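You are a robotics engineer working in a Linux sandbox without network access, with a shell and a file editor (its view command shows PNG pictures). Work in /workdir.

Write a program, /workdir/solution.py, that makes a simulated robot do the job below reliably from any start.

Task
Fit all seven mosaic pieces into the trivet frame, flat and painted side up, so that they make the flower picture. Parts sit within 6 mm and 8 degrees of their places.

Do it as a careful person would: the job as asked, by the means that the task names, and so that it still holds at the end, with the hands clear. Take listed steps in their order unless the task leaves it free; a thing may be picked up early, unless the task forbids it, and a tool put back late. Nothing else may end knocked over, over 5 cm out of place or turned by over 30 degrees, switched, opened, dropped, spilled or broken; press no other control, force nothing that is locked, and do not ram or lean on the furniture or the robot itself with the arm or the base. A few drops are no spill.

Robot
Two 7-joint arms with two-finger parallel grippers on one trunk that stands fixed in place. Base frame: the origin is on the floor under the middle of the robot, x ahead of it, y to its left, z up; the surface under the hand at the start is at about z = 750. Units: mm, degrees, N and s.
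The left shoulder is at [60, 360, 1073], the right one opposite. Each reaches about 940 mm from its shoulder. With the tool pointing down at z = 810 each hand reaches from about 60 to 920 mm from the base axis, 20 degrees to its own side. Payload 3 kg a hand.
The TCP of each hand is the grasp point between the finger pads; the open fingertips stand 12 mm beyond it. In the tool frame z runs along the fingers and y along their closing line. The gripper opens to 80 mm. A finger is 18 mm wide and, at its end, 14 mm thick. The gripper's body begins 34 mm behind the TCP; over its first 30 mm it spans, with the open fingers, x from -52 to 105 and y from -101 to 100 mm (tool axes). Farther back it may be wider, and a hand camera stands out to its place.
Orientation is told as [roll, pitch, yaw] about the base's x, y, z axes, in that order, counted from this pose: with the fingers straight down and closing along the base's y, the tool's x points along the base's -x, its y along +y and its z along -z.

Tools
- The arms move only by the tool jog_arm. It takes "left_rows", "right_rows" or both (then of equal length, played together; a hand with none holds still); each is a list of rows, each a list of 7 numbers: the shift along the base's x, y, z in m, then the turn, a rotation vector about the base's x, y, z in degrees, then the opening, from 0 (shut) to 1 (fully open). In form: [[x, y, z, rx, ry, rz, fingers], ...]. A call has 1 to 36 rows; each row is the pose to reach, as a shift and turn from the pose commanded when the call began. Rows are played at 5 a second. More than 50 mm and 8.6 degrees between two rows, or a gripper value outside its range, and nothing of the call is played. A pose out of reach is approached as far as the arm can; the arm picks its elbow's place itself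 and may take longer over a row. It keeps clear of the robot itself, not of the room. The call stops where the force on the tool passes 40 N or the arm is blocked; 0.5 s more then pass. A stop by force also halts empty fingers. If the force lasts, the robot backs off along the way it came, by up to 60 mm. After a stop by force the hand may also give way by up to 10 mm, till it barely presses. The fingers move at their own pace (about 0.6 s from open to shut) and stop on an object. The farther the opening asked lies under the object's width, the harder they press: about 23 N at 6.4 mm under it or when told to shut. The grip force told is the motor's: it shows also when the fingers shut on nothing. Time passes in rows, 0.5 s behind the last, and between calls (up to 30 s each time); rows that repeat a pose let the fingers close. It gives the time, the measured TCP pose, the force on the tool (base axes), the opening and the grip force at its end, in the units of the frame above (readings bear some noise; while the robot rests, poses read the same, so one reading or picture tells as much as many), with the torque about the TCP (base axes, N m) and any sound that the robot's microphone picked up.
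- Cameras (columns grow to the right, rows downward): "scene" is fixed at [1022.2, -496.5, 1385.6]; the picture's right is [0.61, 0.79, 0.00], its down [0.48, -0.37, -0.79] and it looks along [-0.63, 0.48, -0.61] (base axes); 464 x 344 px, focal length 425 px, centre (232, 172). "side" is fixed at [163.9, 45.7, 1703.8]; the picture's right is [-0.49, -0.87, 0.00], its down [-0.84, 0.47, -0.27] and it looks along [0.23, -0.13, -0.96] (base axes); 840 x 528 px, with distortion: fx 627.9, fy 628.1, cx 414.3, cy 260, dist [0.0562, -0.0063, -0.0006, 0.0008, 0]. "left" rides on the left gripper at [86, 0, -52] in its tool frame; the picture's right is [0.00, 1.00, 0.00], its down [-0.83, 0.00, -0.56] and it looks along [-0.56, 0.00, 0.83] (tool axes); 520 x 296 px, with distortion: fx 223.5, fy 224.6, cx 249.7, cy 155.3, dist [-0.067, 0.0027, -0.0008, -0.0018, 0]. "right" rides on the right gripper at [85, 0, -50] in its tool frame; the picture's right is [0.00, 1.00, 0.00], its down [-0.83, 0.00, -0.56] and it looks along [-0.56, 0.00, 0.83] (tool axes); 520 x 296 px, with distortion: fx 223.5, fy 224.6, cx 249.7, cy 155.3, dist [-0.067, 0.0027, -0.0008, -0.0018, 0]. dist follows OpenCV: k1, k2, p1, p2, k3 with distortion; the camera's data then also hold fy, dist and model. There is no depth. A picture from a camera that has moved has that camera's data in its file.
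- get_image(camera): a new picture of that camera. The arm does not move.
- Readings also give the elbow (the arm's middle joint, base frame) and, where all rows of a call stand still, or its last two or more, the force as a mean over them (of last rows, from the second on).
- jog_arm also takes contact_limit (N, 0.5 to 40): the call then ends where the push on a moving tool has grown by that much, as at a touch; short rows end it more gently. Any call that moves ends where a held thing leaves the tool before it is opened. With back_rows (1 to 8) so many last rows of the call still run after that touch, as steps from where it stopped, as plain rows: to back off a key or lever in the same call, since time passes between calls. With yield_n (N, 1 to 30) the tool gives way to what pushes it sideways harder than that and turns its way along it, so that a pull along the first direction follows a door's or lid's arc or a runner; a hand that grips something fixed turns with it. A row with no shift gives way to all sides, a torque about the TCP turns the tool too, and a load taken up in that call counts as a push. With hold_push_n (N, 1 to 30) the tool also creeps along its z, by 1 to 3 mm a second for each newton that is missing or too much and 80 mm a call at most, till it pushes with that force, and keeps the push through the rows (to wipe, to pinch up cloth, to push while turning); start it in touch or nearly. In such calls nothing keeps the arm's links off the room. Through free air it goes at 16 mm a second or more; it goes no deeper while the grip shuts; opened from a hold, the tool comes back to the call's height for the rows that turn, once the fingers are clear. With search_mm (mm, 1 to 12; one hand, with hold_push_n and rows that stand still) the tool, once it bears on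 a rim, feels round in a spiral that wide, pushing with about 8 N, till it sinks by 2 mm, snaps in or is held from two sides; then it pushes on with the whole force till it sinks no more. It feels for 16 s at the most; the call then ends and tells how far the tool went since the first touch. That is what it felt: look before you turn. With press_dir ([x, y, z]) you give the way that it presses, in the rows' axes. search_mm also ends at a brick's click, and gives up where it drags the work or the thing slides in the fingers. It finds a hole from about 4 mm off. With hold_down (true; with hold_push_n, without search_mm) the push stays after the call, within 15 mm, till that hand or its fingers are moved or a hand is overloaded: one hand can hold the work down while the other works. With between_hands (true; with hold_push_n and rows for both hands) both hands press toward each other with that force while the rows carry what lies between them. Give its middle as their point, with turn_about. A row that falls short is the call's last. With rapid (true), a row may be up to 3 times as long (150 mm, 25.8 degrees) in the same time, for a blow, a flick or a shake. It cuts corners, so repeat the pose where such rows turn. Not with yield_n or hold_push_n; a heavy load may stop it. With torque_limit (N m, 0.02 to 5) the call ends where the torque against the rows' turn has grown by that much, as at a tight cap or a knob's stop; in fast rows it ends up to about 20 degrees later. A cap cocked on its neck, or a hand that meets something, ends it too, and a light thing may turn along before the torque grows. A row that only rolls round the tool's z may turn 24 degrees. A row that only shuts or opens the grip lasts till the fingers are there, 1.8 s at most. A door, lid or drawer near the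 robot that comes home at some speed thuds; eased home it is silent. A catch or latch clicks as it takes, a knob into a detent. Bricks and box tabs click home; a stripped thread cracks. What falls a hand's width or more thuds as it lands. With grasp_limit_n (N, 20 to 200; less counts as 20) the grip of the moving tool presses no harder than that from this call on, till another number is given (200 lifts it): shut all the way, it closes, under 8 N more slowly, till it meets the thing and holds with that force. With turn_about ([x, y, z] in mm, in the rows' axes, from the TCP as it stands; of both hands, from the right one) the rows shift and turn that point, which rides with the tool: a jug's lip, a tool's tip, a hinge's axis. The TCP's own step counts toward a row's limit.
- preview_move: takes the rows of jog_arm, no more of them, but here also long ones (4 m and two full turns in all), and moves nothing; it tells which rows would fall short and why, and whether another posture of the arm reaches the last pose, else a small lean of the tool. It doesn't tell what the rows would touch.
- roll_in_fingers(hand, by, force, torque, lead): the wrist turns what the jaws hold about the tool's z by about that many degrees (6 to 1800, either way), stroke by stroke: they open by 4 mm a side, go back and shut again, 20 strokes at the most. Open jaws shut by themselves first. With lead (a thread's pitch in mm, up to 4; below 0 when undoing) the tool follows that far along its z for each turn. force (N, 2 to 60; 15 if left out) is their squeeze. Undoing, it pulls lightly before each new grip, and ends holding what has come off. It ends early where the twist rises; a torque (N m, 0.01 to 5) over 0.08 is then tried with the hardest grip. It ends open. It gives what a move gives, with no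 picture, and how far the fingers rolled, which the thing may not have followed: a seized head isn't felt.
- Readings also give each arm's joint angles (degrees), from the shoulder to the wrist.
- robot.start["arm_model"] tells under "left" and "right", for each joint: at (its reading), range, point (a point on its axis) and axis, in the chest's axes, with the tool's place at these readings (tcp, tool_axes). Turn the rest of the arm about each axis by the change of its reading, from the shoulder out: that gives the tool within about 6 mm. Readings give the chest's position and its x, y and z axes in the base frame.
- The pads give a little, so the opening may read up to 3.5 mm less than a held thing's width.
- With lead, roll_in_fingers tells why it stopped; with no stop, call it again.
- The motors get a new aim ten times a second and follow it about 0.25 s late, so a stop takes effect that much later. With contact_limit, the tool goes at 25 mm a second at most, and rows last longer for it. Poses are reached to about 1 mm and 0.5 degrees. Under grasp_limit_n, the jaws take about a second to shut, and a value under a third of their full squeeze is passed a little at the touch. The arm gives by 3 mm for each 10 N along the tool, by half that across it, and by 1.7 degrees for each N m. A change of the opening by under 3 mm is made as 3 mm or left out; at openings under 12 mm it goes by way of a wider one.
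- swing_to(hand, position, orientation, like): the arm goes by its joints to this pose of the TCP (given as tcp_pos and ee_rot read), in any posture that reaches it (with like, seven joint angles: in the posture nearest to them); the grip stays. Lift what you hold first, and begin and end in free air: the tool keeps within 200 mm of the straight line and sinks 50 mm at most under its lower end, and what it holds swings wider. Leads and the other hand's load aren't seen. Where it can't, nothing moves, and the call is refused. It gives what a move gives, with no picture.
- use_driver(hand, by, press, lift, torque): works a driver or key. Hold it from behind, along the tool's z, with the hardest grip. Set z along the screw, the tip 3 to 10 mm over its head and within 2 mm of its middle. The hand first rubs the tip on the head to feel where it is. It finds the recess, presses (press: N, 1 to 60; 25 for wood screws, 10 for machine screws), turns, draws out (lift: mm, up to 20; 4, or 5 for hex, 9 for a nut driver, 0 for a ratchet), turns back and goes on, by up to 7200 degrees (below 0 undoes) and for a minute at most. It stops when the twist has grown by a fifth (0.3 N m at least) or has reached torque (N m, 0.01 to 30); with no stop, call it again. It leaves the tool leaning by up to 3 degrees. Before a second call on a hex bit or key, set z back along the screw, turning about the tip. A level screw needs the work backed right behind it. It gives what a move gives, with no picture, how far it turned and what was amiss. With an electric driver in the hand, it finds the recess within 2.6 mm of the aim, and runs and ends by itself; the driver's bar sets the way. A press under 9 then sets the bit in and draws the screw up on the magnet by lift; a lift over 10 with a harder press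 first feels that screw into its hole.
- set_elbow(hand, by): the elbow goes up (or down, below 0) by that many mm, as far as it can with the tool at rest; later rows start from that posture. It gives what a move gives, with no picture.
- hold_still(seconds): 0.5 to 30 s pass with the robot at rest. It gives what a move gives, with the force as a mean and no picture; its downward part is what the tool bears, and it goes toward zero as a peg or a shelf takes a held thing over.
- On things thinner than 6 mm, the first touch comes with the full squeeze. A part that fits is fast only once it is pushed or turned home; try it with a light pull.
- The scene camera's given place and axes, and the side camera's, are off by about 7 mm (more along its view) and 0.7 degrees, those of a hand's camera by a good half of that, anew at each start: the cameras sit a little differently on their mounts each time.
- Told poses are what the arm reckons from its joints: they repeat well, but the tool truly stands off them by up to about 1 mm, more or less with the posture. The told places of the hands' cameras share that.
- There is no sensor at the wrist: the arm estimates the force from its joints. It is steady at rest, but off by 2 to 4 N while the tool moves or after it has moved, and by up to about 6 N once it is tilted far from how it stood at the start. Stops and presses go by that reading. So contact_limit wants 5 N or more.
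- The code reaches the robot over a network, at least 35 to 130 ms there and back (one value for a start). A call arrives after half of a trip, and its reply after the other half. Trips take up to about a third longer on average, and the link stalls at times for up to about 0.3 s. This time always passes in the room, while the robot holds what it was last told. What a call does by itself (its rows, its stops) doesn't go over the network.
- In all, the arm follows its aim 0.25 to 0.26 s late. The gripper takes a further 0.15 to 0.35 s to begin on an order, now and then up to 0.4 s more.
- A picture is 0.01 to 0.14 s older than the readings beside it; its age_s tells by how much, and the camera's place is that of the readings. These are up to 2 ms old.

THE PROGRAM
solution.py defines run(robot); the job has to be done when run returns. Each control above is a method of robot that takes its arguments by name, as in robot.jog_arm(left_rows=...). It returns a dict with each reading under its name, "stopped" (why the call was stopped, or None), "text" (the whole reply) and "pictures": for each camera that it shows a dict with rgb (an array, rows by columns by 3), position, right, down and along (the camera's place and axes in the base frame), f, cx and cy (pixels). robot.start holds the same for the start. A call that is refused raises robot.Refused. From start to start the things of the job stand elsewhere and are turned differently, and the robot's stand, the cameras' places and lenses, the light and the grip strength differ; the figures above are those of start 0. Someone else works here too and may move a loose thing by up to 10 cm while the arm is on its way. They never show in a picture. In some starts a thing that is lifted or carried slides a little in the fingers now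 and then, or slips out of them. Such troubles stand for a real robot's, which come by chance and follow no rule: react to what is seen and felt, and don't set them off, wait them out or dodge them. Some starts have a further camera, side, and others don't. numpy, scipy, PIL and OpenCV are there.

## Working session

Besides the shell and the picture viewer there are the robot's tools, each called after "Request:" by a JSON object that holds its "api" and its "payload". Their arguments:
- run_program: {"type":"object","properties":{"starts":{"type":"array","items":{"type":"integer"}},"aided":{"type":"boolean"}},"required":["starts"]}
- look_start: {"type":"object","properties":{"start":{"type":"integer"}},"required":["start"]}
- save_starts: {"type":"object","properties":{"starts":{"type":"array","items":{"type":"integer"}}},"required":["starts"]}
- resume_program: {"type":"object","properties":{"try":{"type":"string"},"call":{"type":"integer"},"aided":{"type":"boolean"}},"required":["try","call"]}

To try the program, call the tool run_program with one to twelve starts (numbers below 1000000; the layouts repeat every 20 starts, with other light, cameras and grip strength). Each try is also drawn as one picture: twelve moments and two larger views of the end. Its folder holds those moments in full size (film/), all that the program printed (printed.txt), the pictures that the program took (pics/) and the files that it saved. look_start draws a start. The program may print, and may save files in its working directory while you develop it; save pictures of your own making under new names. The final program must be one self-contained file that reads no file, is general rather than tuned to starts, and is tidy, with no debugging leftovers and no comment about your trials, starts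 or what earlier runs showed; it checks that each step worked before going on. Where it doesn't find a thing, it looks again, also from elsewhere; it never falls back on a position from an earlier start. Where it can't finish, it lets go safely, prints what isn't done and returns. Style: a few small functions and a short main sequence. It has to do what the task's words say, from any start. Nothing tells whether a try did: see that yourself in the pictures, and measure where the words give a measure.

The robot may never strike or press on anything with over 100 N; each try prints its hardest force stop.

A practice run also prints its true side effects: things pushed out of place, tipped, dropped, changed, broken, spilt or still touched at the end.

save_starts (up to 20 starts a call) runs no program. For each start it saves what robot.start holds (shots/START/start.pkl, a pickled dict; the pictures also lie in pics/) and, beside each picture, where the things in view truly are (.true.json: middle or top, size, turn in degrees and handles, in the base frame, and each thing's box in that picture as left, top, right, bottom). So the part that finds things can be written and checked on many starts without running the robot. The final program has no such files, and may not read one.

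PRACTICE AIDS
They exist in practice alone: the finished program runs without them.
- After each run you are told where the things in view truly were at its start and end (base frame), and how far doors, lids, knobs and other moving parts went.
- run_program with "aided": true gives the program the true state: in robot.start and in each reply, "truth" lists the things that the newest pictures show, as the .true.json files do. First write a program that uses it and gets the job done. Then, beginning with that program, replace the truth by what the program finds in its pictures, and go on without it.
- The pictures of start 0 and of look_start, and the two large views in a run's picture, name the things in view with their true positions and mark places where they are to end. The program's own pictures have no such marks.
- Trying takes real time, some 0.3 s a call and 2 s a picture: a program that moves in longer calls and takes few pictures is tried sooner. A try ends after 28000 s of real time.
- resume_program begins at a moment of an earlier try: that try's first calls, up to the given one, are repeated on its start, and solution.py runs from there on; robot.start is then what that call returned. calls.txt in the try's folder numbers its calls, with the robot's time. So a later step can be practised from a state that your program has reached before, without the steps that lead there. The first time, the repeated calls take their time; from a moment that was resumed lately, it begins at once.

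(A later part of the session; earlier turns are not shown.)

```bash
cd /workdir && sed -n 800,1130p main.py; cat debug.txt; cat inject.txt; cat ed.py; cat brief.sh sh.sh
```

```text
        middle = pose_at(x, y * hand.side, TOP)
        if picture := bench.call(hand).look_at(middle[:3, 3], 290, yaw):
            for name in [FRAME, *bench.loose()]:
                leans = LEANS if turn >= len(OUTLOOKS) and name not in [FRAME, *bench.poses] else ()
                seen = bench.spot(picture, name, middle, FLAT if name == FRAME else FREE, 240, leans)
                if convincing(seen) and len(seen.points) > 180:
                    yield name, settled(seen)


def settled(seen):
    """From afar heights are vague: what seems to lie about flat on the table is taken to do so."""
    here, eye = seen.pose[:3, 3], seen.picture.pose[:3, 3]
    if abs(here[2] - TOP) > 5 or tilt_of(seen.pose) > 8:
        return seen
    return seen._replace(pose=pose_at(*eye + (here - eye) * (eye[2] - TOP) / (eye[2] - here[2]), yaw_of(seen.pose)))


def adopt(bench, found):
    """Gives each thing its best sighting. A faint one counts only on a free spot of the table."""
    sure = set(bench.laid)
    for name, seen in sorted(found, key=lambda pair: (pair[0] != FRAME, -merit(pair[1]))):
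        taken = [pose for other, pose in bench.things(FRAME).items() if other in sure]
        free = seen.pose[2, 3] == TOP and all(norm((seen.pose - pose)[:3, 3]) > 22 for pose in taken)
        if name not in sure and (name == FRAME or free or seen.score > 0.85):
            bench.poses[name] = seen.pose
            sure.add(name)
            if name == FRAME:
                bench.set_frame(seen.pose)


def survey(bench):
    """Looks over the table till all things are accounted for. What isn't seen stays where it was."""
    found, known = [], bench.poses
    for turn in range(2 * len(OUTLOOKS)):
        for hand in bench.hands:
            found += sightings(bench, hand, turn)
        bench.poses = dict(known)
        adopt(bench, found)
        if FRAME not in bench.poses and turn >= len(OUTLOOKS) - 1:
            bench.laid = {}
        missing = [name for name in [FRAME, *bench.loose()] if name not in bench.poses]
        if not missing:
            break
    if FRAME in missing or (missing and missing[0] == bench.loose()[0] and not bench.strays()):
        raise Stuck("Not found: " + ", ".join(missing) + ".")
    if bench.zone is None:
        bench.zone = hull([footprint(name, pose) for name, pose in bench.poses.items()])


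def examine(bench, name):
    """Makes out how a piece has come to lie, from close by and aslant."""
    pictures = bench.views(bench.things()[name][:3, 3], 150, (0, 15))
    return bench.seek(name, islice(pictures, 4), FREE, 70, LEANS).pose


def inspect(bench):
    """Measures from above how the frame stands and how the pieces sit in it."""
    whole = bench.seek(FRAME, islice(bench.views(bench.poses[FRAME][:3, 3], 175, (28, 20)), 4), FLAT)
    bench.set_frame(whole.pose)
    if bench.origin is None:
        bench.origin = whole.pose[:2, 3]
    poses = {name: pose for name, pose in bench.things(FRAME).items() if seated(pose)}
    uncovered = all(name in poses for name in bench.strays())
    for name, pose in poses.items():
        if convincing(seen := bench.spot(whole.picture, name, levelled(pose, SEATED), FLAT, 5)):
            poses[name] = seen.pose
        elif uncovered and name in bench.laid:
            poses[name] = examine(bench, name)
    bench.enclose([footprint(name, pose) for name, pose in poses.items() if seated(pose)])
    for name, pose in poses.items():
        bench.note(name, pose)


def sample_piece(bench, hand):
    """A piece that this hand sees clearly and reaches with ease."""
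    for turn in range(len(OUTLOOKS)):
        found = [(merit(seen) - hand.effort(pose_at(*seen.pose[:3, 3])) / 10, name, seen.pose)
                 for name, seen in sightings(bench, hand, turn) if name != FRAME]
        worth, name, pose = max(found, key=lambda option: option[0], default=(0, None, None))
        if worth > 1.4:
            return name, levelled(pose, TOP)
    raise Stuck(f"The {hand.name} hand finds no piece within its reach.")


def calibrate(bench, hand):
    """Feels the height of a piece, then finds from all round it how the camera truly sits."""
    name, pose = sample_piece(bench, hand)
    height_error, shots = hand.touch(pose[:3, 3]), []
    hand.go(shifted(hand.aim, z=40))
    for distance, yaw in ((230, -20), (140, 30), (140, -40), (140, -110)):
        picture = hand.look_at(pose[:3, 3], distance, yaw)
        if picture and convincing(seen := bench.spot(picture, name, pose, LEVEL)):
            shots.append((picture.pose, seen))

    def misfits(values):
        lying = nudged(pose, np.r_[values[6:8], height_error, 0, 0, values[8]])
        errors = [values[:6] / (10, 10, 20, 1, 1, 1)]
        for told, seen in shots:
            seen.picture.pose = told @ nudged(np.eye(4), values[:6])
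            errors.append(seen.picture.misfit(lying, seen.points, seen.pixels, seen.normals))
        return np.concatenate(errors)

    result = least_squares(misfits, np.zeros(9))
    if len(shots) < 3 or result.fun.std() > 0.7:
        raise Again(f"The {hand.name} camera's pictures of the {name} don't agree.")
    hand.height_error, hand.mount = height_error, nudged(np.eye(4), result.x[:6])
    hand.aim, hand.calibrated = shifted(hand.aim, z=-height_error), True


# ---------------------------------------------------------------------------- moving the things

def grasp(bench, name, plan):
    """Shuts the fingers on a thing, after a close look if it is a piece. Returns the hand."""
    hand, grips = bench.call(bench.hands[plan.arm]), PARTS[name].grips
    grip, width = grips.poses[plan.grip], grips.widths[plan.grip]
    bench.attempt = name, plan
    hand.opening = width + 2 * PLAY
    hand.go(shifted(bench.poses[name] @ grip, z=40))
    if name != FRAME:
        bench.poses[name] = bench.seek(name, hand.glances()).pose
    if bench.headroom(name, bench.poses[name], 0.5)[plan.grip] < 0:
        raise Again(f"There is no room to take the {name} as planned.")
    hand.go(bench.poses[name] @ pose_at(z=12) @ grip, 15)
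    if hand.ease(bench.poses[name] @ grip) > 1.2:
        raise Again(f"The fingers met something beside the {name}.")
    hand.set_jaws(0)
    if not width - 5 < hand.width() < width + 1.5:
        raise Again(f"The fingers didn't get a proper hold of the {name}.")
    hand.held, hand.load, hand.source = name, inv(hand.pose()) @ bench.poses[name], hand.aim
    return hand


def carry(bench, hand, target):
    """Takes the held piece, just clear of everything, to above the target."""
    def overhang(pose):
        return 50 * np.sin(np.radians(tilt_of(pose)))
    pose, others = hand.pose() @ hand.load, bench.things(hand.held).values()
    height = max(SEATED, *(other[2, 3] + overhang(other) for other in others)) + THICK + 8
    hand.go(shifted(hand.aim, z=max(height + overhang(pose) - pose[2, 3], 0)), 12)
    hand.go(levelled(target, height) @ inv(hand.load), 25)


def check_load(bench, hand):
    """Sees how the piece sits in the fingers by now, and returns the picture."""
    for picture in hand.glances() if hand.holds_piece() else []:
        if convincing(seen := bench.spot(picture, hand.held, hand.pose() @ hand.load), outline=0.7):
            bench.poses[hand.held], hand.load = seen.pose, inv(hand.pose()) @ seen.pose
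            return picture
    raise Again(f"The {hand.held} isn't seen in the fingers.")


def release(bench, hand):
    if hand.held:
        bench.poses[hand.held], hand.held = hand.pose() @ hand.load, None
    hand.set_jaws(hand.opening or min(hand.width() + 2 * PLAY + 1, 80))
    hand.move(shifted(hand.aim, z=45), 15)


def set_down(bench, name, plan):
    """Moves a piece to a free spot on the table."""
    hand = grasp(bench, name, plan)
    carry(bench, hand, plan.target)
    check_load(bench, hand)
    if hand.ease(shifted(plan.target, z=-1) @ inv(hand.load)) > 4:
        bench.shunned.append(footprint(name, plan.target))
        raise Again(f"The {name} came down on something.")
    release(bench, hand)
    bench.poses[name] = bench.seek(name, hand.glances()).pose


def follow_mosaic(bench, picture):
    """Places the frame by the laid pieces, as this hand sees them."""
    if bench.laid:
        seen = picture.fit(bench.mosaic(), bench.poses[FRAME], FREE, bench.solids(FRAME, bench.poses[FRAME]))
        if convincing(seen) and len(seen.points) > 150:
            bench.set_frame(seen.pose)


def lower(bench, hand, drop):
    """Feels the held piece down past its neighbours, then past the rim. Tells whether it went in."""
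    def ease(pose, height):
        return hand.ease(shifted(pose, z=max(height, drop) if drop else height) @ inv(hand.load)) < 1.5
    among, within = entry(bench, hand.held, 2, 0), entry(bench, hand.held, 0, 1.5)
    hand.go(shifted(among, z=THICK + 3) @ inv(hand.load), 5)
    if not (ease(among, RECESS + 2) and ease(within, RECESS + 2) and ease(within, 1.5)):
        return False
    if drop < 2.5:
        ease(snug(bench, hand.held), 1.5)
        ease(snug(bench, hand.held), -0.7)
    return True


def lay(bench, name, plan):
    """Brings a piece into its place and lets go."""
    hand, drop = grasp(bench, name, plan), bench.drops(name)[plan.grip]
    for _ in range(2):
        carry(bench, hand, bench.place(name))
        follow_mosaic(bench, check_load(bench, hand))
        if lower(bench, hand, drop):
            return release(bench, hand)
    raise Again(f"The {name} doesn't go in.")


def slide(bench, name, target):
    """Presses lightly on a piece with the fingertips and draws it to the target."""
    point = bench.poses[name][:3, 3]
    hand = bench.call(min(bench.hands, key=lambda hand: hand.effort(shifted(pose_at(*point), z=TIP))))
    hand.touch(point)
    hand.move(shifted(hand.aim, *target[:2, 3] - point[:2]), 2, hold_push_n=6)
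    bench.poses[name] = shifted(bench.poses[name], *hand.aim[:2, 3] - point[:2])
    hand.move(shifted(hand.aim, z=45))
    bench.poses[name] = examine(bench, name)


def draw_frame_near(bench):
    """Slides the frame a little closer, should some place in it be out of reach."""
    target, swept = plan_frame(bench)
    if np.allclose(target, bench.poses[FRAME]):
        return
    for name in in_the_way(bench, swept):
        plan = plan_aside(bench, name, 0, [swept])
        if plan.cost == np.inf:
            return
        set_down(bench, name, plan)
    plan = cheapest(bench.taking(FRAME) + bench.efforts(FRAME, target))
    if plan.cost < np.inf:
        hand = grasp(bench, FRAME, plan)
        hand.go(shifted(hand.aim, *(target - bench.poses[FRAME])[:2, 3]), 5)
        release(bench, hand)
        inspect(bench)


def advance(bench):
    """Clears away a stray piece, or else brings the next piece into its place or nearer to it."""
    strays = bench.strays()
    if not strays:
        draw_frame_near(bench)
    name = [*strays, *bench.loose()][0]
    if name not in bench.poses:
        raise Again(f"The {name} has yet to be found.")
    due = name == bench.loose()[0] and len(strays) < 2
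    plan = plan_piece(bench, name) if due else plan_aside(bench, name, 0)
    if plan.cost == np.inf:
        slide(bench, name, plan_slide(bench, name))
    elif plan.target is None:
        lay(bench, name, plan)
    else:
        set_down(bench, name, plan)
    bench.attempt, bench.doubts[name][:] = None, 0


def let_go(bench):
    """Puts back a piece that a hand still holds, and lifts both hands clear."""
    for hand in bench.hands:
        if hand.held or hand.aim[2, 3] < TOP + 45:
            hand.set_jaws(hand.opening)
            if hand.holds_piece():
                hand.move(shifted(hand.aim, z=max(hand.source[2, 3] + 30 - hand.aim[2, 3], 0)), 12)
                hand.move(shifted(hand.source, z=30), 25)
                hand.ease(shifted(hand.source, z=-4))
            release(bench, hand)


def doubt(bench):
    """Makes grips like the one that has just failed dearer; a second failure rules them out."""
    if bench.attempt:
        (name, plan), bench.attempt = bench.attempt, None
        turns = PARTS[name].grips.poses[:, :3, :3]
        bench.doubts[name] += 8 * (np.abs(turns[:, :, 1] @ turns[plan.grip, :, 1]) > 0.99)
        bench.doubts[name][plan.arm] += 4 * np.isclose(turns, turns[plan.grip]).all((1, 2))


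def assemble(bench):
    for hand in bench.hands:
        if not hand.calibrated:
            calibrate(bench, hand)
    survey(bench)
    for _ in range(5 * len(PIECES)):
        for name in bench.strays():
            bench.poses[name] = examine(bench, name)
        inspect(bench)
        if not bench.loose():
            return
        advance(bench)
    raise Stuck("Some pieces can't be brought to sit right.")


def run(robot):
    bench = Bench(robot)
    for _ in range(20):
        try:
            assemble(bench)
            break
        except Again as trouble:
            print(trouble)
            doubt(bench)
        except (Stuck, robot.Refused) as trouble:
            print(trouble)
            break
        finally:
            let_go(bench)
    for hand in bench.hands:
        hand.park()
    print("Not laid: " + ", ".join(bench.loose()) + "." if bench.loose() else "The mosaic is complete.")


# ======== debug
import pickle, time, builtins
np.set_printoptions(suppress=True, precision=1, linewidth=200)
LOG = []; CALLS = [0]; TRUTH = [None]; DBG = open('dbg.txt', 'w')
def dbg(*a): builtins.print(*a, file=DBG, flush=True)
def print(*a): builtins.print(f'[{CALLS[0]}]', *[str(x)[:110] for x in a]); dbg('!!!', *a)
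def _wrap(fn, before=None, after=None):
    def w(*a, **k):
        if before: before(*a, **k)
        r = fn(*a, **k)
        if after: after(r, *a, **k)
        return r
    return w
def _p(pose): return f"({pose[0,3]:.1f},{pose[1,3]:.1f},{pose[2,3]:.1f} yaw {yaw_of(pose):.1f} tilt {tilt_of(pose):.1f})"
def _look(r, h):
    LOG.append(dict(hand=h.name, pic=Picture(r.lens, r.pose.copy(), r.fingers), tool=h.pose(), spots=[], truth=TRUTH[0], call=CALLS[0], rim=None)); LOG[-1]['pic'].rgb = None
Hand.look = _wrap(Hand.look, None, _look)
def _play(r, h, poses, **k):
    if h.reading['stopped'] or not r: dbg(f"    [{CALLS[0]}] stop:", str(h.reading['stopped'])[:90], step_between(poses[-1], h.pose()), h.reading[h.name + '_contact_force'], 'w', h.width())
Hand.play = _wrap(Hand.play, None, _play)
Hand.ease = _wrap(Hand.ease, None, lambda r, h, t: dbg(f"    [{CALLS[0]}] ease", step_between(t, h.pose()), 'F', h.reading[h.name + '_contact_force'], 'w', h.width()))
_spot = Bench.spot
def _spot2(b, pic, name, guess, *a):
    rec = dict(name=name, guess=guess, poses=dict(b.poses), laid=dict(b.laid), seen=None, args=a); LOG[-1]['spots'].append(rec)
    r = rec['seen'] = _spot(b, pic, name, guess, *a)
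    far = len(a) > 1 and a[1] == 240
    if merit(r) > 1.15 or (r and not far): dbg(f"    pic{len(LOG)-1} {name:13} {r.score:.2f}/{r.outline:.2f} n{len(r.points)}", '' if far else step_between(guess, r.pose), _p(r.pose))
    elif not far: dbg(f"    pic{len(LOG)-1} {name:13} NONE")
    return r
Bench.spot = _spot2
def _grasp(b, name, plan):
    g = PARTS[name].grips
    dbg(f"[{CALLS[0]}] t={max(h.reading['clock'] for h in b.hands)} GRASP {name} {b.hands[plan.arm].name} cost {plan.cost:.1f} w {g.widths[plan.grip]:.1f} grip", _p(g.poses[plan.grip]), 'to', 'place' if plan.target is None else _p(plan.target))
grasp = _wrap(grasp, _grasp, lambda h, *a: dbg('    width', h.width(), h.reading[h.name + '_gripper_force'], 'yaw', round(yaw_of(h.aim))))
entry = _wrap(entry, None, lambda r, b, n, *a: dbg('    entry', step_between(PIECES[n].home, inv(b.poses[FRAME]) @ r)[[0, 1, 5]], 'gap', b.gaps(n, r)[:4].min().round(1), b.gaps(n, r)[4:].min().round(1)))
_fm = follow_mosaic
def follow_mosaic(b, pic):
    old = b.poses[FRAME]; _fm(b, pic); dbg('    follow', step_between(old, b.poses[FRAME])[[0, 1, 5]])
slide = _wrap(slide, lambda b, n, t: print('SLIDE', n, _p(b.poses[n]), (t - b.poses[n])[:2, 3]))
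examine = _wrap(examine, lambda b, n: dbg(f'[{CALLS[0]}] EXAMINE', n), lambda r, b, n: dbg('    ->', _p(r), 'seated' if seated(r) else 'NOT SEATED', step_between(b.place(n), r) if FRAME in b.poses else ''))
survey = _wrap(survey, None, lambda r, b: dbg(f'[{CALLS[0]}] SURVEY', *[f"\n    {n} {_p(p)}" for n, p in b.poses.items()], list(b.laid)))
calibrate = _wrap(calibrate, None, lambda r, b, h: dbg('CALIB', h.name, round(h.height_error, 2), step_between(np.eye(4), h.mount).round(2).tolist()))
def _ferr(b):
    t = [x for x in TRUTH[0] or [] if x['name'] == FRAME]; f = b.poses[FRAME]
    return t and np.r_[f[:2, 3] - t[0]['centre'][:2], (yaw_of(f) - t[0]['yaw'] + 45) % 90 - 45]
_enc = Bench.enclose
def _enc2(b, f):
    old = b.poses[FRAME]; _enc(b, f); dbg('    enclose', (b.poses[FRAME] - old)[:2, 3], 'frame err', _ferr(b))
Bench.enclose = _enc2
inspect = _wrap(inspect, None, lambda r, b: dbg('    LAID', *[f"{n[:5]}{step_between(PIECES[n].home, s)[[0, 1, 5]]}" for n, s in b.laid.items()], 'strays', b.strays()))
_run = run
def run(robot):
    t = time.time()
    class R:
        start = robot.start; Refused = robot.Refused
        def jog_arm(self, **k): CALLS[0] += 1; return robot.jog_arm(**k)
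        def get_image(self, **k):
            CALLS[0] += 1; r = robot.get_image(**k); TRUTH[0] = r.get('truth'); return r
    try: _run(R())
    finally:
        pickle.dump([{**d, 'pic': vars(d['pic']), 'spots': [{**s, 'seen': s['seen'] and tuple(s['seen']._replace(picture=None))} for s in d['spots']]} for d in LOG], open('log.pkl', 'wb'))
        print('real', round(time.time() - t), 'cpu', round(time.process_time()), 'pictures', len(LOG))

# ======== injected drops (development only)
RNG = [None]; DROPS = [0]
_carry = carry
def carry(bench, hand, target):
    if RNG[0] is None: RNG[0] = np.random.default_rng(int(abs(hand.robot.start['left_tcp_pos'][0] * 10)) + SEED)
    rng = RNG[0]
    into = norm((target - bench.poses[FRAME])[:2, 3]) < 70
    if into and DROPS[0] < 3 and len(bench.laid) >= 4 + DROPS[0] and rng.random() < 0.85:
        DROPS[0] += 1
        share = rng.choice([4, 6, 9, 12, 18, 25, 35, 50]) / max(norm((target - bench.poses[hand.held])[:2, 3]), 70)
        step = step_between(target, bench.poses[hand.held])
        where = nudged(target, np.r_[share * step[:2], 0, 0, 0, share * step[5]])
        _carry(bench, hand, where)
        print('INJECT', hand.held, (where - target)[:2, 3], round(share * step[5]))
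        hand.set_jaws(min(hand.width() + 10, 80)); hand.go(shifted(hand.aim, z=25)); hand.set_jaws(0)
        hand.aim = shifted(hand.aim, z=-0.01)
        raise Again('injected drop')
    _carry(bench, hand, target)
SEED = 0
class Ed:
    def __init__(self, path='main.py'): self.path = path; self.s = open(path).read()
    def rep(self, a, b):
        assert self.s.count(a) == 1, (self.s.count(a), a)
        self.s = self.s.replace(a, b)
    def between(self, a, b, new):
        i = self.s.index(a); j = self.s.index(b, i)
        self.s = self.s[:i] + new + self.s[j:]
    def save(self): open(self.path, 'w').write(self.s)
#!/bin/bash
./sh.sh $1 $2 $3 | grep -E "GRASP|!!!|LAID|SLIDE|frame err|stop|pic[0-9]+ trivet|$4xxxx" | cut -c1-175
#!/bin/bash
# sh.sh RUN from to : compact view of dbg between call numbers
awk -v a=$2 -v b=$3 '{ if (match($0, /^ *\[[0-9]+\]/)) { s=$0; sub(/^ *\[/,"",s); sub(/\].*/,"",s); c=s+0 } if (c>=a && c<=b) print }' runs/$1/dbg.txt | grep -vE "pic[0-9]+ .* n[0-9]+  \(" | sed 's/stopped in row [0-9]* ([a-z]* hand): //; s/the force on the tool changed by as much as was asked;[a-z ]*/touch /' | cut -c1-170
```

```bash
cd /workdir && ls runs | tail -40; ./sh.sh 021_start109 0 1000 | grep -nE "EXAMINE|->|GRASP|LAID|!!!|pic[0-9]+ " | head -150
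```

```text
016_start13
017_start11
017_start12
017_start14
017_start17
017_start18
017_start19
018_start0
018_start1
018_start13
018_start14
018_start15
018_start16
018_start2
018_start3
018_start4
018_start5
019_start4
020_start10
020_start11
020_start12
020_start17
020_start18
020_start19
020_start6
020_start7
020_start8
020_start9
021_start100
021_start101
021_start102
021_start103
021_start104
021_start105
021_start107
021_start109
021_start113
021_start114
021_start115
021_start116
3:    pic2 three dots    0.99/0.99 n347 [-0.2  0.5 -1.6 -0.   0.1 -0. ] (687.9,79.8,760.4 yaw 170.5 tilt 0.1)
4:    pic3 three dots    1.00/0.99 n348 [ 1.6 -0.8 -1.8 -0.   0.1 -0.1] (689.6,78.5,760.2 yaw 170.4 tilt 0.1)
5:    pic4 three dots    1.00/0.99 n348 [-0.5  1.7 -1.8 -0.2  0.1 -0. ] (687.5,80.9,760.2 yaw 170.4 tilt 0.2)
6:    pic5 three dots    0.99/0.98 n346 [ 1.3  4.8 -1.9 -0.2 -0.1 -0. ] (689.4,84.1,760.1 yaw 170.4 tilt 0.2)
10:    pic8 two dots      1.00/1.00 n341 [ 0.7  2.3 -7.3  0.   0.   0.1] (671.3,-213.3,754.7 yaw -0.1 tilt 0.1)
11:    pic9 two dots      1.00/1.00 n341 [-0.2 -2.1 -7.3 -0.1  0.2  0.1] (670.4,-217.7,754.7 yaw -0.1 tilt 0.2)
12:    pic10 two dots      0.99/0.99 n339 [-0.   5.1 -7.7 -0.1  0.   0.1] (670.6,-210.5,754.3 yaw -0.1 tilt 0.1)
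13:    pic11 two dots      1.00/1.00 n341 [-6.9  7.9 -7.7 -0.  -0.2  0. ] (663.7,-207.7,754.3 yaw -0.1 tilt 0.2)
24:[42] EXAMINE top petals
25:    pic16 top petals    0.98/0.97 n299 [  1.6   1.3  -5.3  -7.7 -11.1  -0.3] (682.2,189.6,763.5 yaw -6.9 tilt 1.5)
26:    -> (682.2,189.6,763.5 yaw -6.9 tilt 1.5) NOT SEATED [-186.2  269.6   -6.5   -0.5   -1.5   67.7]
27:    pic17 trivet frame  1.00/1.00 n323 [-0.8 -0.2 -0.2 -0.4  0.2 -0. ] (819.4,-84.6,761.8 yaw -74.6 tilt 0.4)
29:    LAID strays []
30:[47] t=108.2 GRASP trivet frame right cost 0.0 w 12.5 grip (-0.0,-72.8,9.3 yaw 180.0 tilt 0.0) to place
33:    pic18 trivet frame  1.00/1.00 n323 [-0.4 -0.   0.1 -0.2  0.  -0.1] (777.6,-95.5,761.9 yaw -74.7 tilt 0.3)
35:    LAID strays []
36:[56] t=125.3 GRASP two dots right cost 13.6 w 50.4 grip (2.3,-14.0,6.5 yaw 90.0 tilt 0.0) to place
37:    pic19 two dots      0.69/0.99 n236 [ 0.4  0.7 -0.1  0.5  0.1  0.1] (665.5,-213.1,761.9 yaw -0.2 tilt 0.5)
38:    pic20 two dots      1.00/1.00 n341 [ 0.1 -0.1  0.1 -0.1  0.1  0.1] (665.2,-213.9,762.1 yaw -0.3 tilt 0.2)
41:    pic21 two dots      0.99/0.97 n314 [ 1.3  0.5  0.3  0.2 -0.2  0.1] (804.9,-43.7,789.9 yaw -74.8 tilt 0.2)
50:[74] EXAMINE two dots
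51:    pic22 two dots      1.00/1.00 n341 [-1.3 -0.2 -0.4  0.2 -0.3 -0.3] (803.6,-42.6,770.0 yaw -74.9 tilt 0.4)
52:    -> (803.6,-42.6,770.0 yaw -74.9 tilt 0.4) seated [ 0.3  1.8  0.   0.2 -0.3 -0.2]
53:    pic23 trivet frame  0.97/0.97 n258 [ 0.   0.9 -0.1 -0.2  0.   0. ] (777.6,-94.6,761.9 yaw -74.7 tilt 0.2)
54:    pic23 two dots      1.00/1.00 n341 [ 0.4 -0.  -0.2  0.   0.1  0.2] (804.0,-42.6,769.8 yaw -74.8 tilt 0.1)
56:    LAID two d[-0.7  1.  -0. ] strays []
57:[78] t=160.9 GRASP three dots right cost 2.1 w 60.2 grip (3.6,-3.6,6.5 yaw -135.1 tilt 0.0) to place
58:    pic24 three dots    1.00/0.99 n348 [ 0.1  2.5  0.3  0.2  0.1 -0.8] (691.8,82.7,762.3 yaw 170.5 tilt 0.2)
61:    pic25 three dots    0.97/0.91 n318 [ 1.4  0.3  0.4 -0.1 -0.   0.1] (752.1,-145.3,790.4 yaw -75.0 tilt 0.1)
71:[94] EXAMINE three dots
72:    pic26 three dots    0.99/0.99 n347 [ 0.4 -0.6 -1.  -0.4  0.2 -0. ] (749.9,-147.5,769.9 yaw -74.9 tilt 0.5)
73:    -> (749.9,-147.5,769.9 yaw -74.9 tilt 0.5) seated [-0.6 -2.3 -0.1 -0.4  0.3 -0.2]
74:    pic27 trivet frame  0.98/0.98 n202 [-0.4 -1.9 -0.  -0.1  0.  -0.1] (777.2,-96.6,762.0 yaw -74.8 tilt 0.1)
75:    pic27 three dots    0.99/0.98 n346 [-0.2 -0.3  0.1 -0.   0.  -0.2] (749.7,-147.9,770.1 yaw -75.1 tilt 0.1)
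76:    pic27 two dots      1.00/1.00 n341 [ 0.  -0.  -0.1  0.   0.  -0. ] (803.7,-44.6,769.9 yaw -74.9 tilt 0.1)
78:    LAID three[ 0.6 -0.6 -0.3] two d[-0.6  1.  -0.1] strays []
79:[98] t=191.6 GRASP side petals right cost 6.9 w 44.1 grip (-4.9,0.0,6.5 yaw -90.0 tilt 0.0) to place
80:    pic28 side petals   0.62/0.79 n217 [ 0.3  0.1  0.4  0.1  0.2 -1. ] (613.8,94.9,762.4 yaw 167.3 tilt 0.2)
81:    pic29 side petals   0.99/0.97 n348 [-0.3  0.6 -0.1 -0.4  0.8 -0.7] (613.1,95.4,761.9 yaw 167.7 tilt 0.9)
84:    pic30 side petals   0.90/0.72 n298 [ 0.8  0.6  0.4  0.3  0.7 -0.3] (815.3,-136.0,790.3 yaw -74.9 tilt 0.9)
93:[116] EXAMINE side petals
94:    pic31 side petals   0.95/0.88 n335 [ 0.   3.3  0.4  0.3 -0.8 -1.4] (816.0,-133.8,770.6 yaw -76.1 tilt 0.9)
95:    -> (816.0,-133.8,770.6 yaw -76.1 tilt 0.9) seated [ 1.6  2.2  0.6  0.3 -0.8 -1.3]
96:    pic32 trivet frame  1.00/0.99 n686 [ 1.4 -1.2 -0.6 -0.1  0.1  0.1] (778.1,-97.3,761.4 yaw -74.6 tilt 0.2)
97:    pic32 side petals   0.96/0.90 n337 [ 0.  -0.7 -0.2 -0.  -0.   0. ] (816.0,-134.5,769.8 yaw -76.0 tilt 0.0)
98:    pic32 three dots    1.00/0.99 n347 [ 0.2  0.2  0.1 -0.   0.   0. ] (750.9,-148.5,770.1 yaw -74.9 tilt 0.1)
99:    pic32 two dots      1.00/1.00 n341 [-0.  -0.1 -0.5 -0.   0.   0. ] (804.4,-45.3,769.5 yaw -74.7 tilt 0.0)
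101:    LAID three[ 0.4 -0.3 -0.3] two d[-0.5  0.9 -0.1] strays ['side petals']
102:[120] t=225.0 GRASP side petals right cost 7.8 w 44.1 grip (-4.9,0.0,6.5 yaw 90.0 tilt 0.0) to place
103:    pic33 side petals   0.97/0.93 n341 [-0.4  0.7  0.9 -0.2  0.2  0. ] (815.6,-133.8,770.7 yaw -76.0 tilt 0.3)
106:    pic34 side petals   0.98/0.95 n323 [ 0.9  0.1 -0.5  0.4 -0.3  0.1] (817.0,-136.6,789.4 yaw -74.3 tilt 0.2)
115:[137] EXAMINE side petals
116:    pic35 side petals   0.97/0.93 n342 [-0.9 -0.1 -1.4  0.   0.2  0.1] (817.2,-136.9,770.1 yaw -74.4 tilt 0.2)
117:    -> (817.2,-136.9,770.1 yaw -74.4 tilt 0.2) seated [ 1.1 -0.9  0.1 -0.2  0.1  0. ]
118:    pic36 trivet frame  1.00/0.99 n687 [-0.1 -1.  -0.2 -0.1  0.2 -0.1] (778.0,-97.4,761.8 yaw -74.5 tilt 0.2)
119:    pic36 side petals   0.97/0.93 n343 [-0.1 -0.5 -0.2 -0.   0.  -0. ] (817.1,-137.4,769.8 yaw -74.4 tilt 0.0)
120:    pic36 three dots    0.99/0.98 n346 [ 0.   0.   0.  -0.   0.   0.3] (751.0,-148.6,770.0 yaw -74.5 tilt 0.0)
121:    pic36 two dots      1.00/1.00 n341 [ 0.   0.  -0.3  0.   0.   0. ] (804.3,-45.4,769.7 yaw -74.6 tilt 0.0)
123:    LAID side [0.6 1.  0.1] three[ 0.4 -0.4 -0. ] two d[-0.5  0.9 -0.1] strays []
124:[142] t=257.9 GRASP leaves right cost 1.1 w 43.9 grip (4.6,0.0,6.5 yaw 90.0 tilt 0.0) to place
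125:    pic37 leaves        0.98/0.97 n290 [-2.7  0.2  0.9  1.2 -0.5 -1. ] (651.8,-95.0,762.9 yaw -141.9 tilt 1.3)
128:    pic38 leaves        0.87/0.72 n236 [ 1.4  0.9 -0.7 -0.5 -0.8 -0.4] (746.7,-55.6,789.2 yaw -75.1 tilt 1.0)
137:[159] EXAMINE leaves
138:    pic39 leaves        0.94/0.91 n279 [-1.4 -0.2  1.9  0.8  1.6 -0.4] (741.8,-55.8,772.1 yaw -74.5 tilt 1.8)
139:    -> (741.8,-55.8,772.1 yaw -74.5 tilt 1.8) NOT SEATED [-3.7  0.9  2.1  0.8  1.6 -0.1]
140:    pic40 trivet frame  0.98/0.96 n1025 [-2.1  0.7 -0.2 -0.1  0.2  0.2] (776.6,-96.8,761.8 yaw -74.2 tilt 0.2)
141:    pic40 side petals   0.95/0.89 n336 [-0.   0.1 -0.2 -0.   0.  -0. ] (815.8,-136.5,769.8 yaw -74.1 tilt 0.0)
142:    pic40 three dots    0.99/0.99 n347 [ 0.1  0.   0.1 -0.   0.   0. ] (749.9,-148.2,770.1 yaw -74.1 tilt 0.0)
143:    pic40 two dots      1.00/1.00 n341 [ 0.  -0.1 -0.1 -0.   0.   0. ] (802.5,-44.7,769.9 yaw -74.2 tilt 0.0)
145:    LAID side [0.5 1.  0.1] three[ 0.4 -0.3  0. ] two d[-0.4  0.9 -0. ] strays ['leaves']
146:[164] t=293.5 GRASP leaves right cost 0.4 w 43.9 grip (4.6,0.0,6.5 yaw 90.0 tilt 0.0) to place
147:    pic41 leaves        0.99/0.98 n292 [ 1.3 -0.6 -1.9 -0.1 -1.2  0.1] (743.0,-56.5,770.3 yaw -74.4 tilt 0.8)
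150:    pic42 leaves        0.89/0.75 n240 [ 0.6 -0.2 -0.3 -0.6 -0.3  0.1] (743.4,-56.6,789.4 yaw -74.1 tilt 0.4)
159:[180] EXAMINE leaves
160:    pic43 leaves        0.72/0.70 n196 [  9.7  -4.2 -17.4  31.5  10.6  -1.4] (751.7,-59.4,752.9 yaw -75.5 tilt 33.3)
161:    pic44 leaves        1.00/1.00 n295 [ 0.4 -2.2 -0.4  0.3  0.  -0.7] (742.3,-57.4,769.9 yaw -74.7 tilt 0.4)
162:    -> (742.3,-57.4,769.9 yaw -74.7 tilt 0.4) seated [-1.1 -1.  -0.1  0.4  0.1 -0.7]
163:    pic45 trivet frame  0.98/0.96 n1025 [-1.2  0.6 -0.2 -0.   0.2 -0. ] (775.7,-96.3,761.8 yaw -74.0 tilt 0.2)
164:    pic45 leaves        0.98/0.97 n291 [ 0.1 -0.3  0.2  0.   0.  -0.1] (742.4,-57.7,770.2 yaw -74.8 tilt 0.0)
165:    pic45 side petals   0.96/0.91 n339 [-0.1  0.  -0.2 -0.   0.   0. ] (814.9,-135.9,769.8 yaw -73.9 tilt 0.0)
166:    pic45 three dots    0.99/0.99 n347 [ 0.1  0.   0.  -0.   0.   0.1] (749.2,-147.7,770.0 yaw -73.9 tilt 0.0)
167:    pic45 two dots      1.00/1.00 n341 [ 0.  -0.1 -0.2 -0.   0.   0.1] (801.4,-44.3,769.8 yaw -74.0 tilt 0.0)
169:    LAID side [0.5 0.9 0.1] three[ 0.4 -0.3  0.1] two d[-0.4  0.9  0. ] strays ['leaves']
170:[186] t=331.7 GRASP leaves right cost 0.4 w 43.9 grip (4.6,0.0,6.5 yaw 90.0 tilt 0.0) to place
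171:    pic46 leaves        0.99/0.97 n292 [-0.3  0.1  0.3  0.5  0.5  0.3] (742.1,-57.7,770.5 yaw -74.5 tilt 0.8)
174:    pic47 leaves        0.89/0.75 n240 [ 0.6 -0.1 -0.5 -0.1 -0.4 -0.1] (742.7,-55.8,789.8 yaw -74.1 tilt 0.2)
183:[202] EXAMINE leaves
184:    pic48 leaves        0.92/0.87 n273 [-1.3 -0.2  1.6  0.7  1.7  0.1] (739.0,-55.6,771.9 yaw -73.7 tilt 1.8)
185:    -> (739.0,-55.6,771.9 yaw -73.7 tilt 1.8) NOT SEATED [-3.3  0.5  1.9  0.8  1.7  0.1]
186:    pic49 trivet frame  0.99/0.98 n1030 [-1.8  0.6  0.1 -0.   0.1  0.2] (774.1,-95.9,762.1 yaw -73.6 tilt 0.1)
187:    pic49 side petals   0.97/0.93 n340 [ 0.  0. -0. -0.  0.  0.] (813.6,-135.1,770.0 yaw -73.4 tilt 0.0)
188:    pic49 three dots    1.00/0.99 n348 [ 0.  -0.   0.3 -0.   0.  -0.1] (747.9,-147.5,770.3 yaw -73.6 tilt 0.0)
189:    pic49 two dots      1.00/1.00 n341 [-0.  -0.2  0.3  0.1  0.1 -0. ] (799.4,-43.9,770.3 yaw -73.6 tilt 0.1)
191:    LAID side [0.5 0.9 0.2] three[ 0.4 -0.2  0. ] two d[-0.2  0.8  0. ] strays ['leaves']
192:[206] t=361.2 GRASP leaves right cost 0.4 w 43.9 grip (4.6,0.0,6.5 yaw 90.0 tilt 0.0) to place
193:    pic50 leaves        0.99/0.99 n294 [ 0.9 -0.1 -1.4 -0.1 -1.2  0.2] (739.8,-55.7,770.6 yaw -73.5 tilt 0.8)
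196:    pic51 leaves        0.89/0.75 n241 [ 0.8  0.1 -0.3 -0.5 -0.3 -0. ] (741.2,-55.3,789.6 yaw -73.6 tilt 0.5)
205:[222] EXAMINE leaves
206:    pic52 leaves        0.89/0.85 n263 [-1.8  0.2  1.6  0.9  1.5 -0.1] (737.2,-54.9,771.9 yaw -73.5 tilt 1.7)
207:    -> (737.2,-54.9,771.9 yaw -73.5 tilt 1.7) NOT SEATED [-3.6  1.2  1.9  0.8  1.5 -0.2]
208:    pic53 trivet frame  0.99/0.97 n1028 [-2.3  0.9  0.   0.1  0.1 -0. ] (772.4,-95.3,762.0 yaw -73.4 tilt 0.2)
209:    pic53 side petals   0.98/0.95 n344 [ 0.  -0.  -0.2 -0.   0.  -0. ] (812.1,-134.4,769.8 yaw -73.2 tilt 0.1)
210:    pic53 three dots    0.99/0.99 n346 [ 0.  -0.   0.1 -0.   0.   0.1] (746.6,-147.0,770.1 yaw -73.3 tilt 0.0)
211:    pic53 two dots      1.00/0.99 n340 [ 0.  -0.1  0.1  0.1  0.1  0. ] (797.6,-43.2,770.1 yaw -73.3 tilt 0.1)
213:    LAID side [0.5 0.9 0.1] three[ 0.5 -0.2  0.1] two d[-0.1  0.8  0. ] strays ['leaves']
214:[226] t=389.1 GRASP leaves right cost 0.4 w 43.9 grip (4.6,0.0,6.5 yaw 90.0 tilt 0.0) to place
215:    pic54 leaves        0.99/0.98 n293 [ 0.7 -0.4 -1.6 -0.1 -0.9  0.2] (737.9,-55.2,770.3 yaw -73.3 tilt 0.9)
218:    pic55 leaves        0.88/0.75 n238 [ 1.   1.   0.3 -0.3 -0.5 -0. ] (739.7,-54.1,790.3 yaw -73.3 tilt 0.5)
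227:[242] EXAMINE leaves
228:    pic56 leaves        0.90/0.81 n267 [-1.7 -0.3  1.7  0.7  1.4 -0.1] (735.8,-54.4,771.9 yaw -73.0 tilt 1.6)
229:    -> (735.8,-54.4,771.9 yaw -73.0 tilt 1.6) NOT SEATED [-3.3  0.7  1.9  0.7  1.5  0.2]
230:    pic57 trivet frame  0.99/0.97 n1029 [-2.1  0.2  0.   0.1  0.2  0.1] (771.1,-95.0,762.0 yaw -73.1 tilt 0.2)
231:    pic57 side petals   0.96/0.91 n339 [-0.   0.  -0.2 -0.   0.   0.1] (811.0,-133.8,769.8 yaw -72.9 tilt 0.1)
232:    pic57 three dots    0.99/0.99 n347 [-0. -0.  0. -0.  0.  0.] (745.4,-146.9,770.0 yaw -73.0 tilt 0.0)
233:    pic57 two dots      0.99/1.00 n339 [ 0.  -0.1  0.2  0.   0.1  0. ] (796.0,-42.9,770.2 yaw -73.0 tilt 0.1)
235:    LAID side [0.4 0.9 0.2] three[ 0.5 -0.2  0.1] two d[0.1 0.8 0.1] strays ['leaves']
236:[246] t=417.7 GRASP leaves right cost 0.4 w 43.9 grip (4.6,0.0,6.5 yaw 90.0 tilt 0.0) to place
237:    pic58 leaves        1.00/1.00 n295 [ 0.8 -0.2 -1.5 -0.1 -1.   0.2] (736.6,-54.6,770.5 yaw -72.8 tilt 0.8)
240:    pic59 leaves        0.89/0.76 n240 [ 0.4  0.1 -0.1 -0.2 -0.2 -0. ] (737.3,-55.4,789.3 yaw -72.9 tilt 0.4)
249:[262] EXAMINE leaves
250:    pic60 leaves        0.75/0.70 n205 [  9.9  -4.4 -18.7  31.3  12.1  -2.2] (745.6,-58.7,751.7 yaw -75.1 tilt 33.5)
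251:    pic61 leaves        1.00/0.99 n295 [ 0.7 -2.3 -0.6  0.4  0.  -1.1] (736.4,-56.6,769.8 yaw -73.9 tilt 0.5)
252:    -> (736.4,-56.6,769.8 yaw -73.9 tilt 0.5) seated [-0.8 -1.6 -0.2  0.5  0.1 -1. ]
253:    pic62 trivet frame  0.99/0.98 n1031 [-1.5  0.5 -0.1  0.1  0.2 -0.1] (770.0,-94.3,761.9 yaw -72.9 tilt 0.2)
254:    pic62 leaves        1.00/1.00 n295 [-0.3 -0.1  0.3  0.1  0.  -0.2] (736.1,-56.7,770.3 yaw -74.0 tilt 0.1)
255:    pic62 side petals   0.98/0.94 n344 [-0.  -0.  -0.3 -0.   0.1  0. ] (810.0,-133.0,769.7 yaw -72.7 tilt 0.1)
256:    pic62 three dots    0.99/0.98 n346 [ 0.1 -0.  -0.  -0.   0.   0. ] (744.6,-146.3,770.0 yaw -72.8 tilt 0.0)
257:    pic62 two dots      1.00/1.00 n340 [ 0.  -0.1  0.   0.1  0.1 -0. ] (794.8,-42.3,770.0 yaw -72.9 tilt 0.1)
259:    LAID side [0.4 0.9 0.2] three[ 0.5 -0.2  0.1] two d[0.1 0.8 0. ] strays ['leaves']
260:[268] t=453.0 GRASP leaves right cost 0.4 w 43.9 grip (4.6,0.0,6.5 yaw 90.0 tilt 0.0) to place
261:    pic63 leaves        0.99/0.98 n292 [ 0.3 -0.1  0.3  0.6  0.8  0.4] (736.4,-56.8,770.6 yaw -73.6 tilt 1.1)
264:    pic64 leaves        0.89/0.76 n240 [ 0.6  0.1 -0.5 -0.3 -0.8 -0.2] (736.5,-53.7,789.4 yaw -73.3 tilt 0.7)
274:[284] EXAMINE leaves
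275:    pic65 leaves        0.93/0.89 n274 [-1.3  0.2  1.8  0.5  1.4 -0.1] (733.6,-53.6,772.0 yaw -72.8 tilt 1.7)
276:    -> (733.6,-53.6,772.0 yaw -72.8 tilt 1.7) NOT SEATED [-2.7  1.1  2.   0.7  1.5 -0.1]
277:    pic66 trivet frame  0.99/0.97 n1027 [-1.6  1.  -0.   0.1  0.1 -0.2] (769.2,-93.5,762.0 yaw -72.9 tilt 0.2)
278:    pic66 side petals   0.98/0.95 n345 [-0.  -0.  -0.2 -0.   0.   0. ] (809.2,-132.2,769.8 yaw -72.7 tilt 0.1)
279:    pic66 three dots    0.99/0.99 n347 [ 0.  -0.   0.1 -0.   0.  -0. ] (743.8,-145.5,770.1 yaw -72.8 tilt 0.0)
280:    pic66 two dots      1.00/1.00 n340 [ 0.  -0.1  0.1  0.   0.1  0.1] (794.0,-41.5,770.1 yaw -72.8 tilt 0.1)
282:    LAID side [0.4 0.9 0.2] three[ 0.6 -0.1  0.1] two d[0.2 0.8 0.1] strays ['leaves']
283:[288] t=481.1 GRASP leaves right cost 0.4 w 43.9 grip (4.6,0.0,6.5 yaw 90.0 tilt 0.0) to place
284:    pic67 leaves        0.99/0.99 n294 [ 0.7 -0.1 -1.4 -0.  -1.1  0.2] (734.3,-53.7,770.6 yaw -72.6 tilt 0.8)
287:    pic68 leaves        0.89/0.76 n241 [ 0.8  0.4 -0.4 -0.4 -0.4 -0.1] (736.2,-53.3,790.0 yaw -72.7 tilt 0.3)
296:[304] EXAMINE leaves
297:    pic69 leaves        0.92/0.84 n271 [-1.6 -0.2  1.3  0.2  1.5 -0.1] (732.2,-53.3,771.5 yaw -72.6 tilt 1.6)
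298:    -> (732.2,-53.3,771.5 yaw -72.6 tilt 1.6) seated [-2.9  0.7  1.5  0.3  1.6  0. ]
299:    pic70 trivet frame  0.98/0.97 n1026 [-2.2  0.6 -0.1  0.1  0.2  0.2] (767.4,-93.1,761.9 yaw -72.5 tilt 0.2)
300:    pic70 leaves        0.98/0.98 n291 [ 0.8  0.1  0.2  0.1  0.  -0.1] (733.0,-53.3,770.2 yaw -72.7 tilt 0.1)
301:    pic70 side petals   0.97/0.93 n342 [-0.  -0.  -0.2 -0.   0.   0. ] (807.6,-131.6,769.8 yaw -72.2 tilt 0.1)
302:    pic70 three dots    0.99/0.98 n345 [ 0.1 -0.   0.1 -0.   0.   0. ] (742.4,-145.4,770.1 yaw -72.3 tilt 0.0)
```

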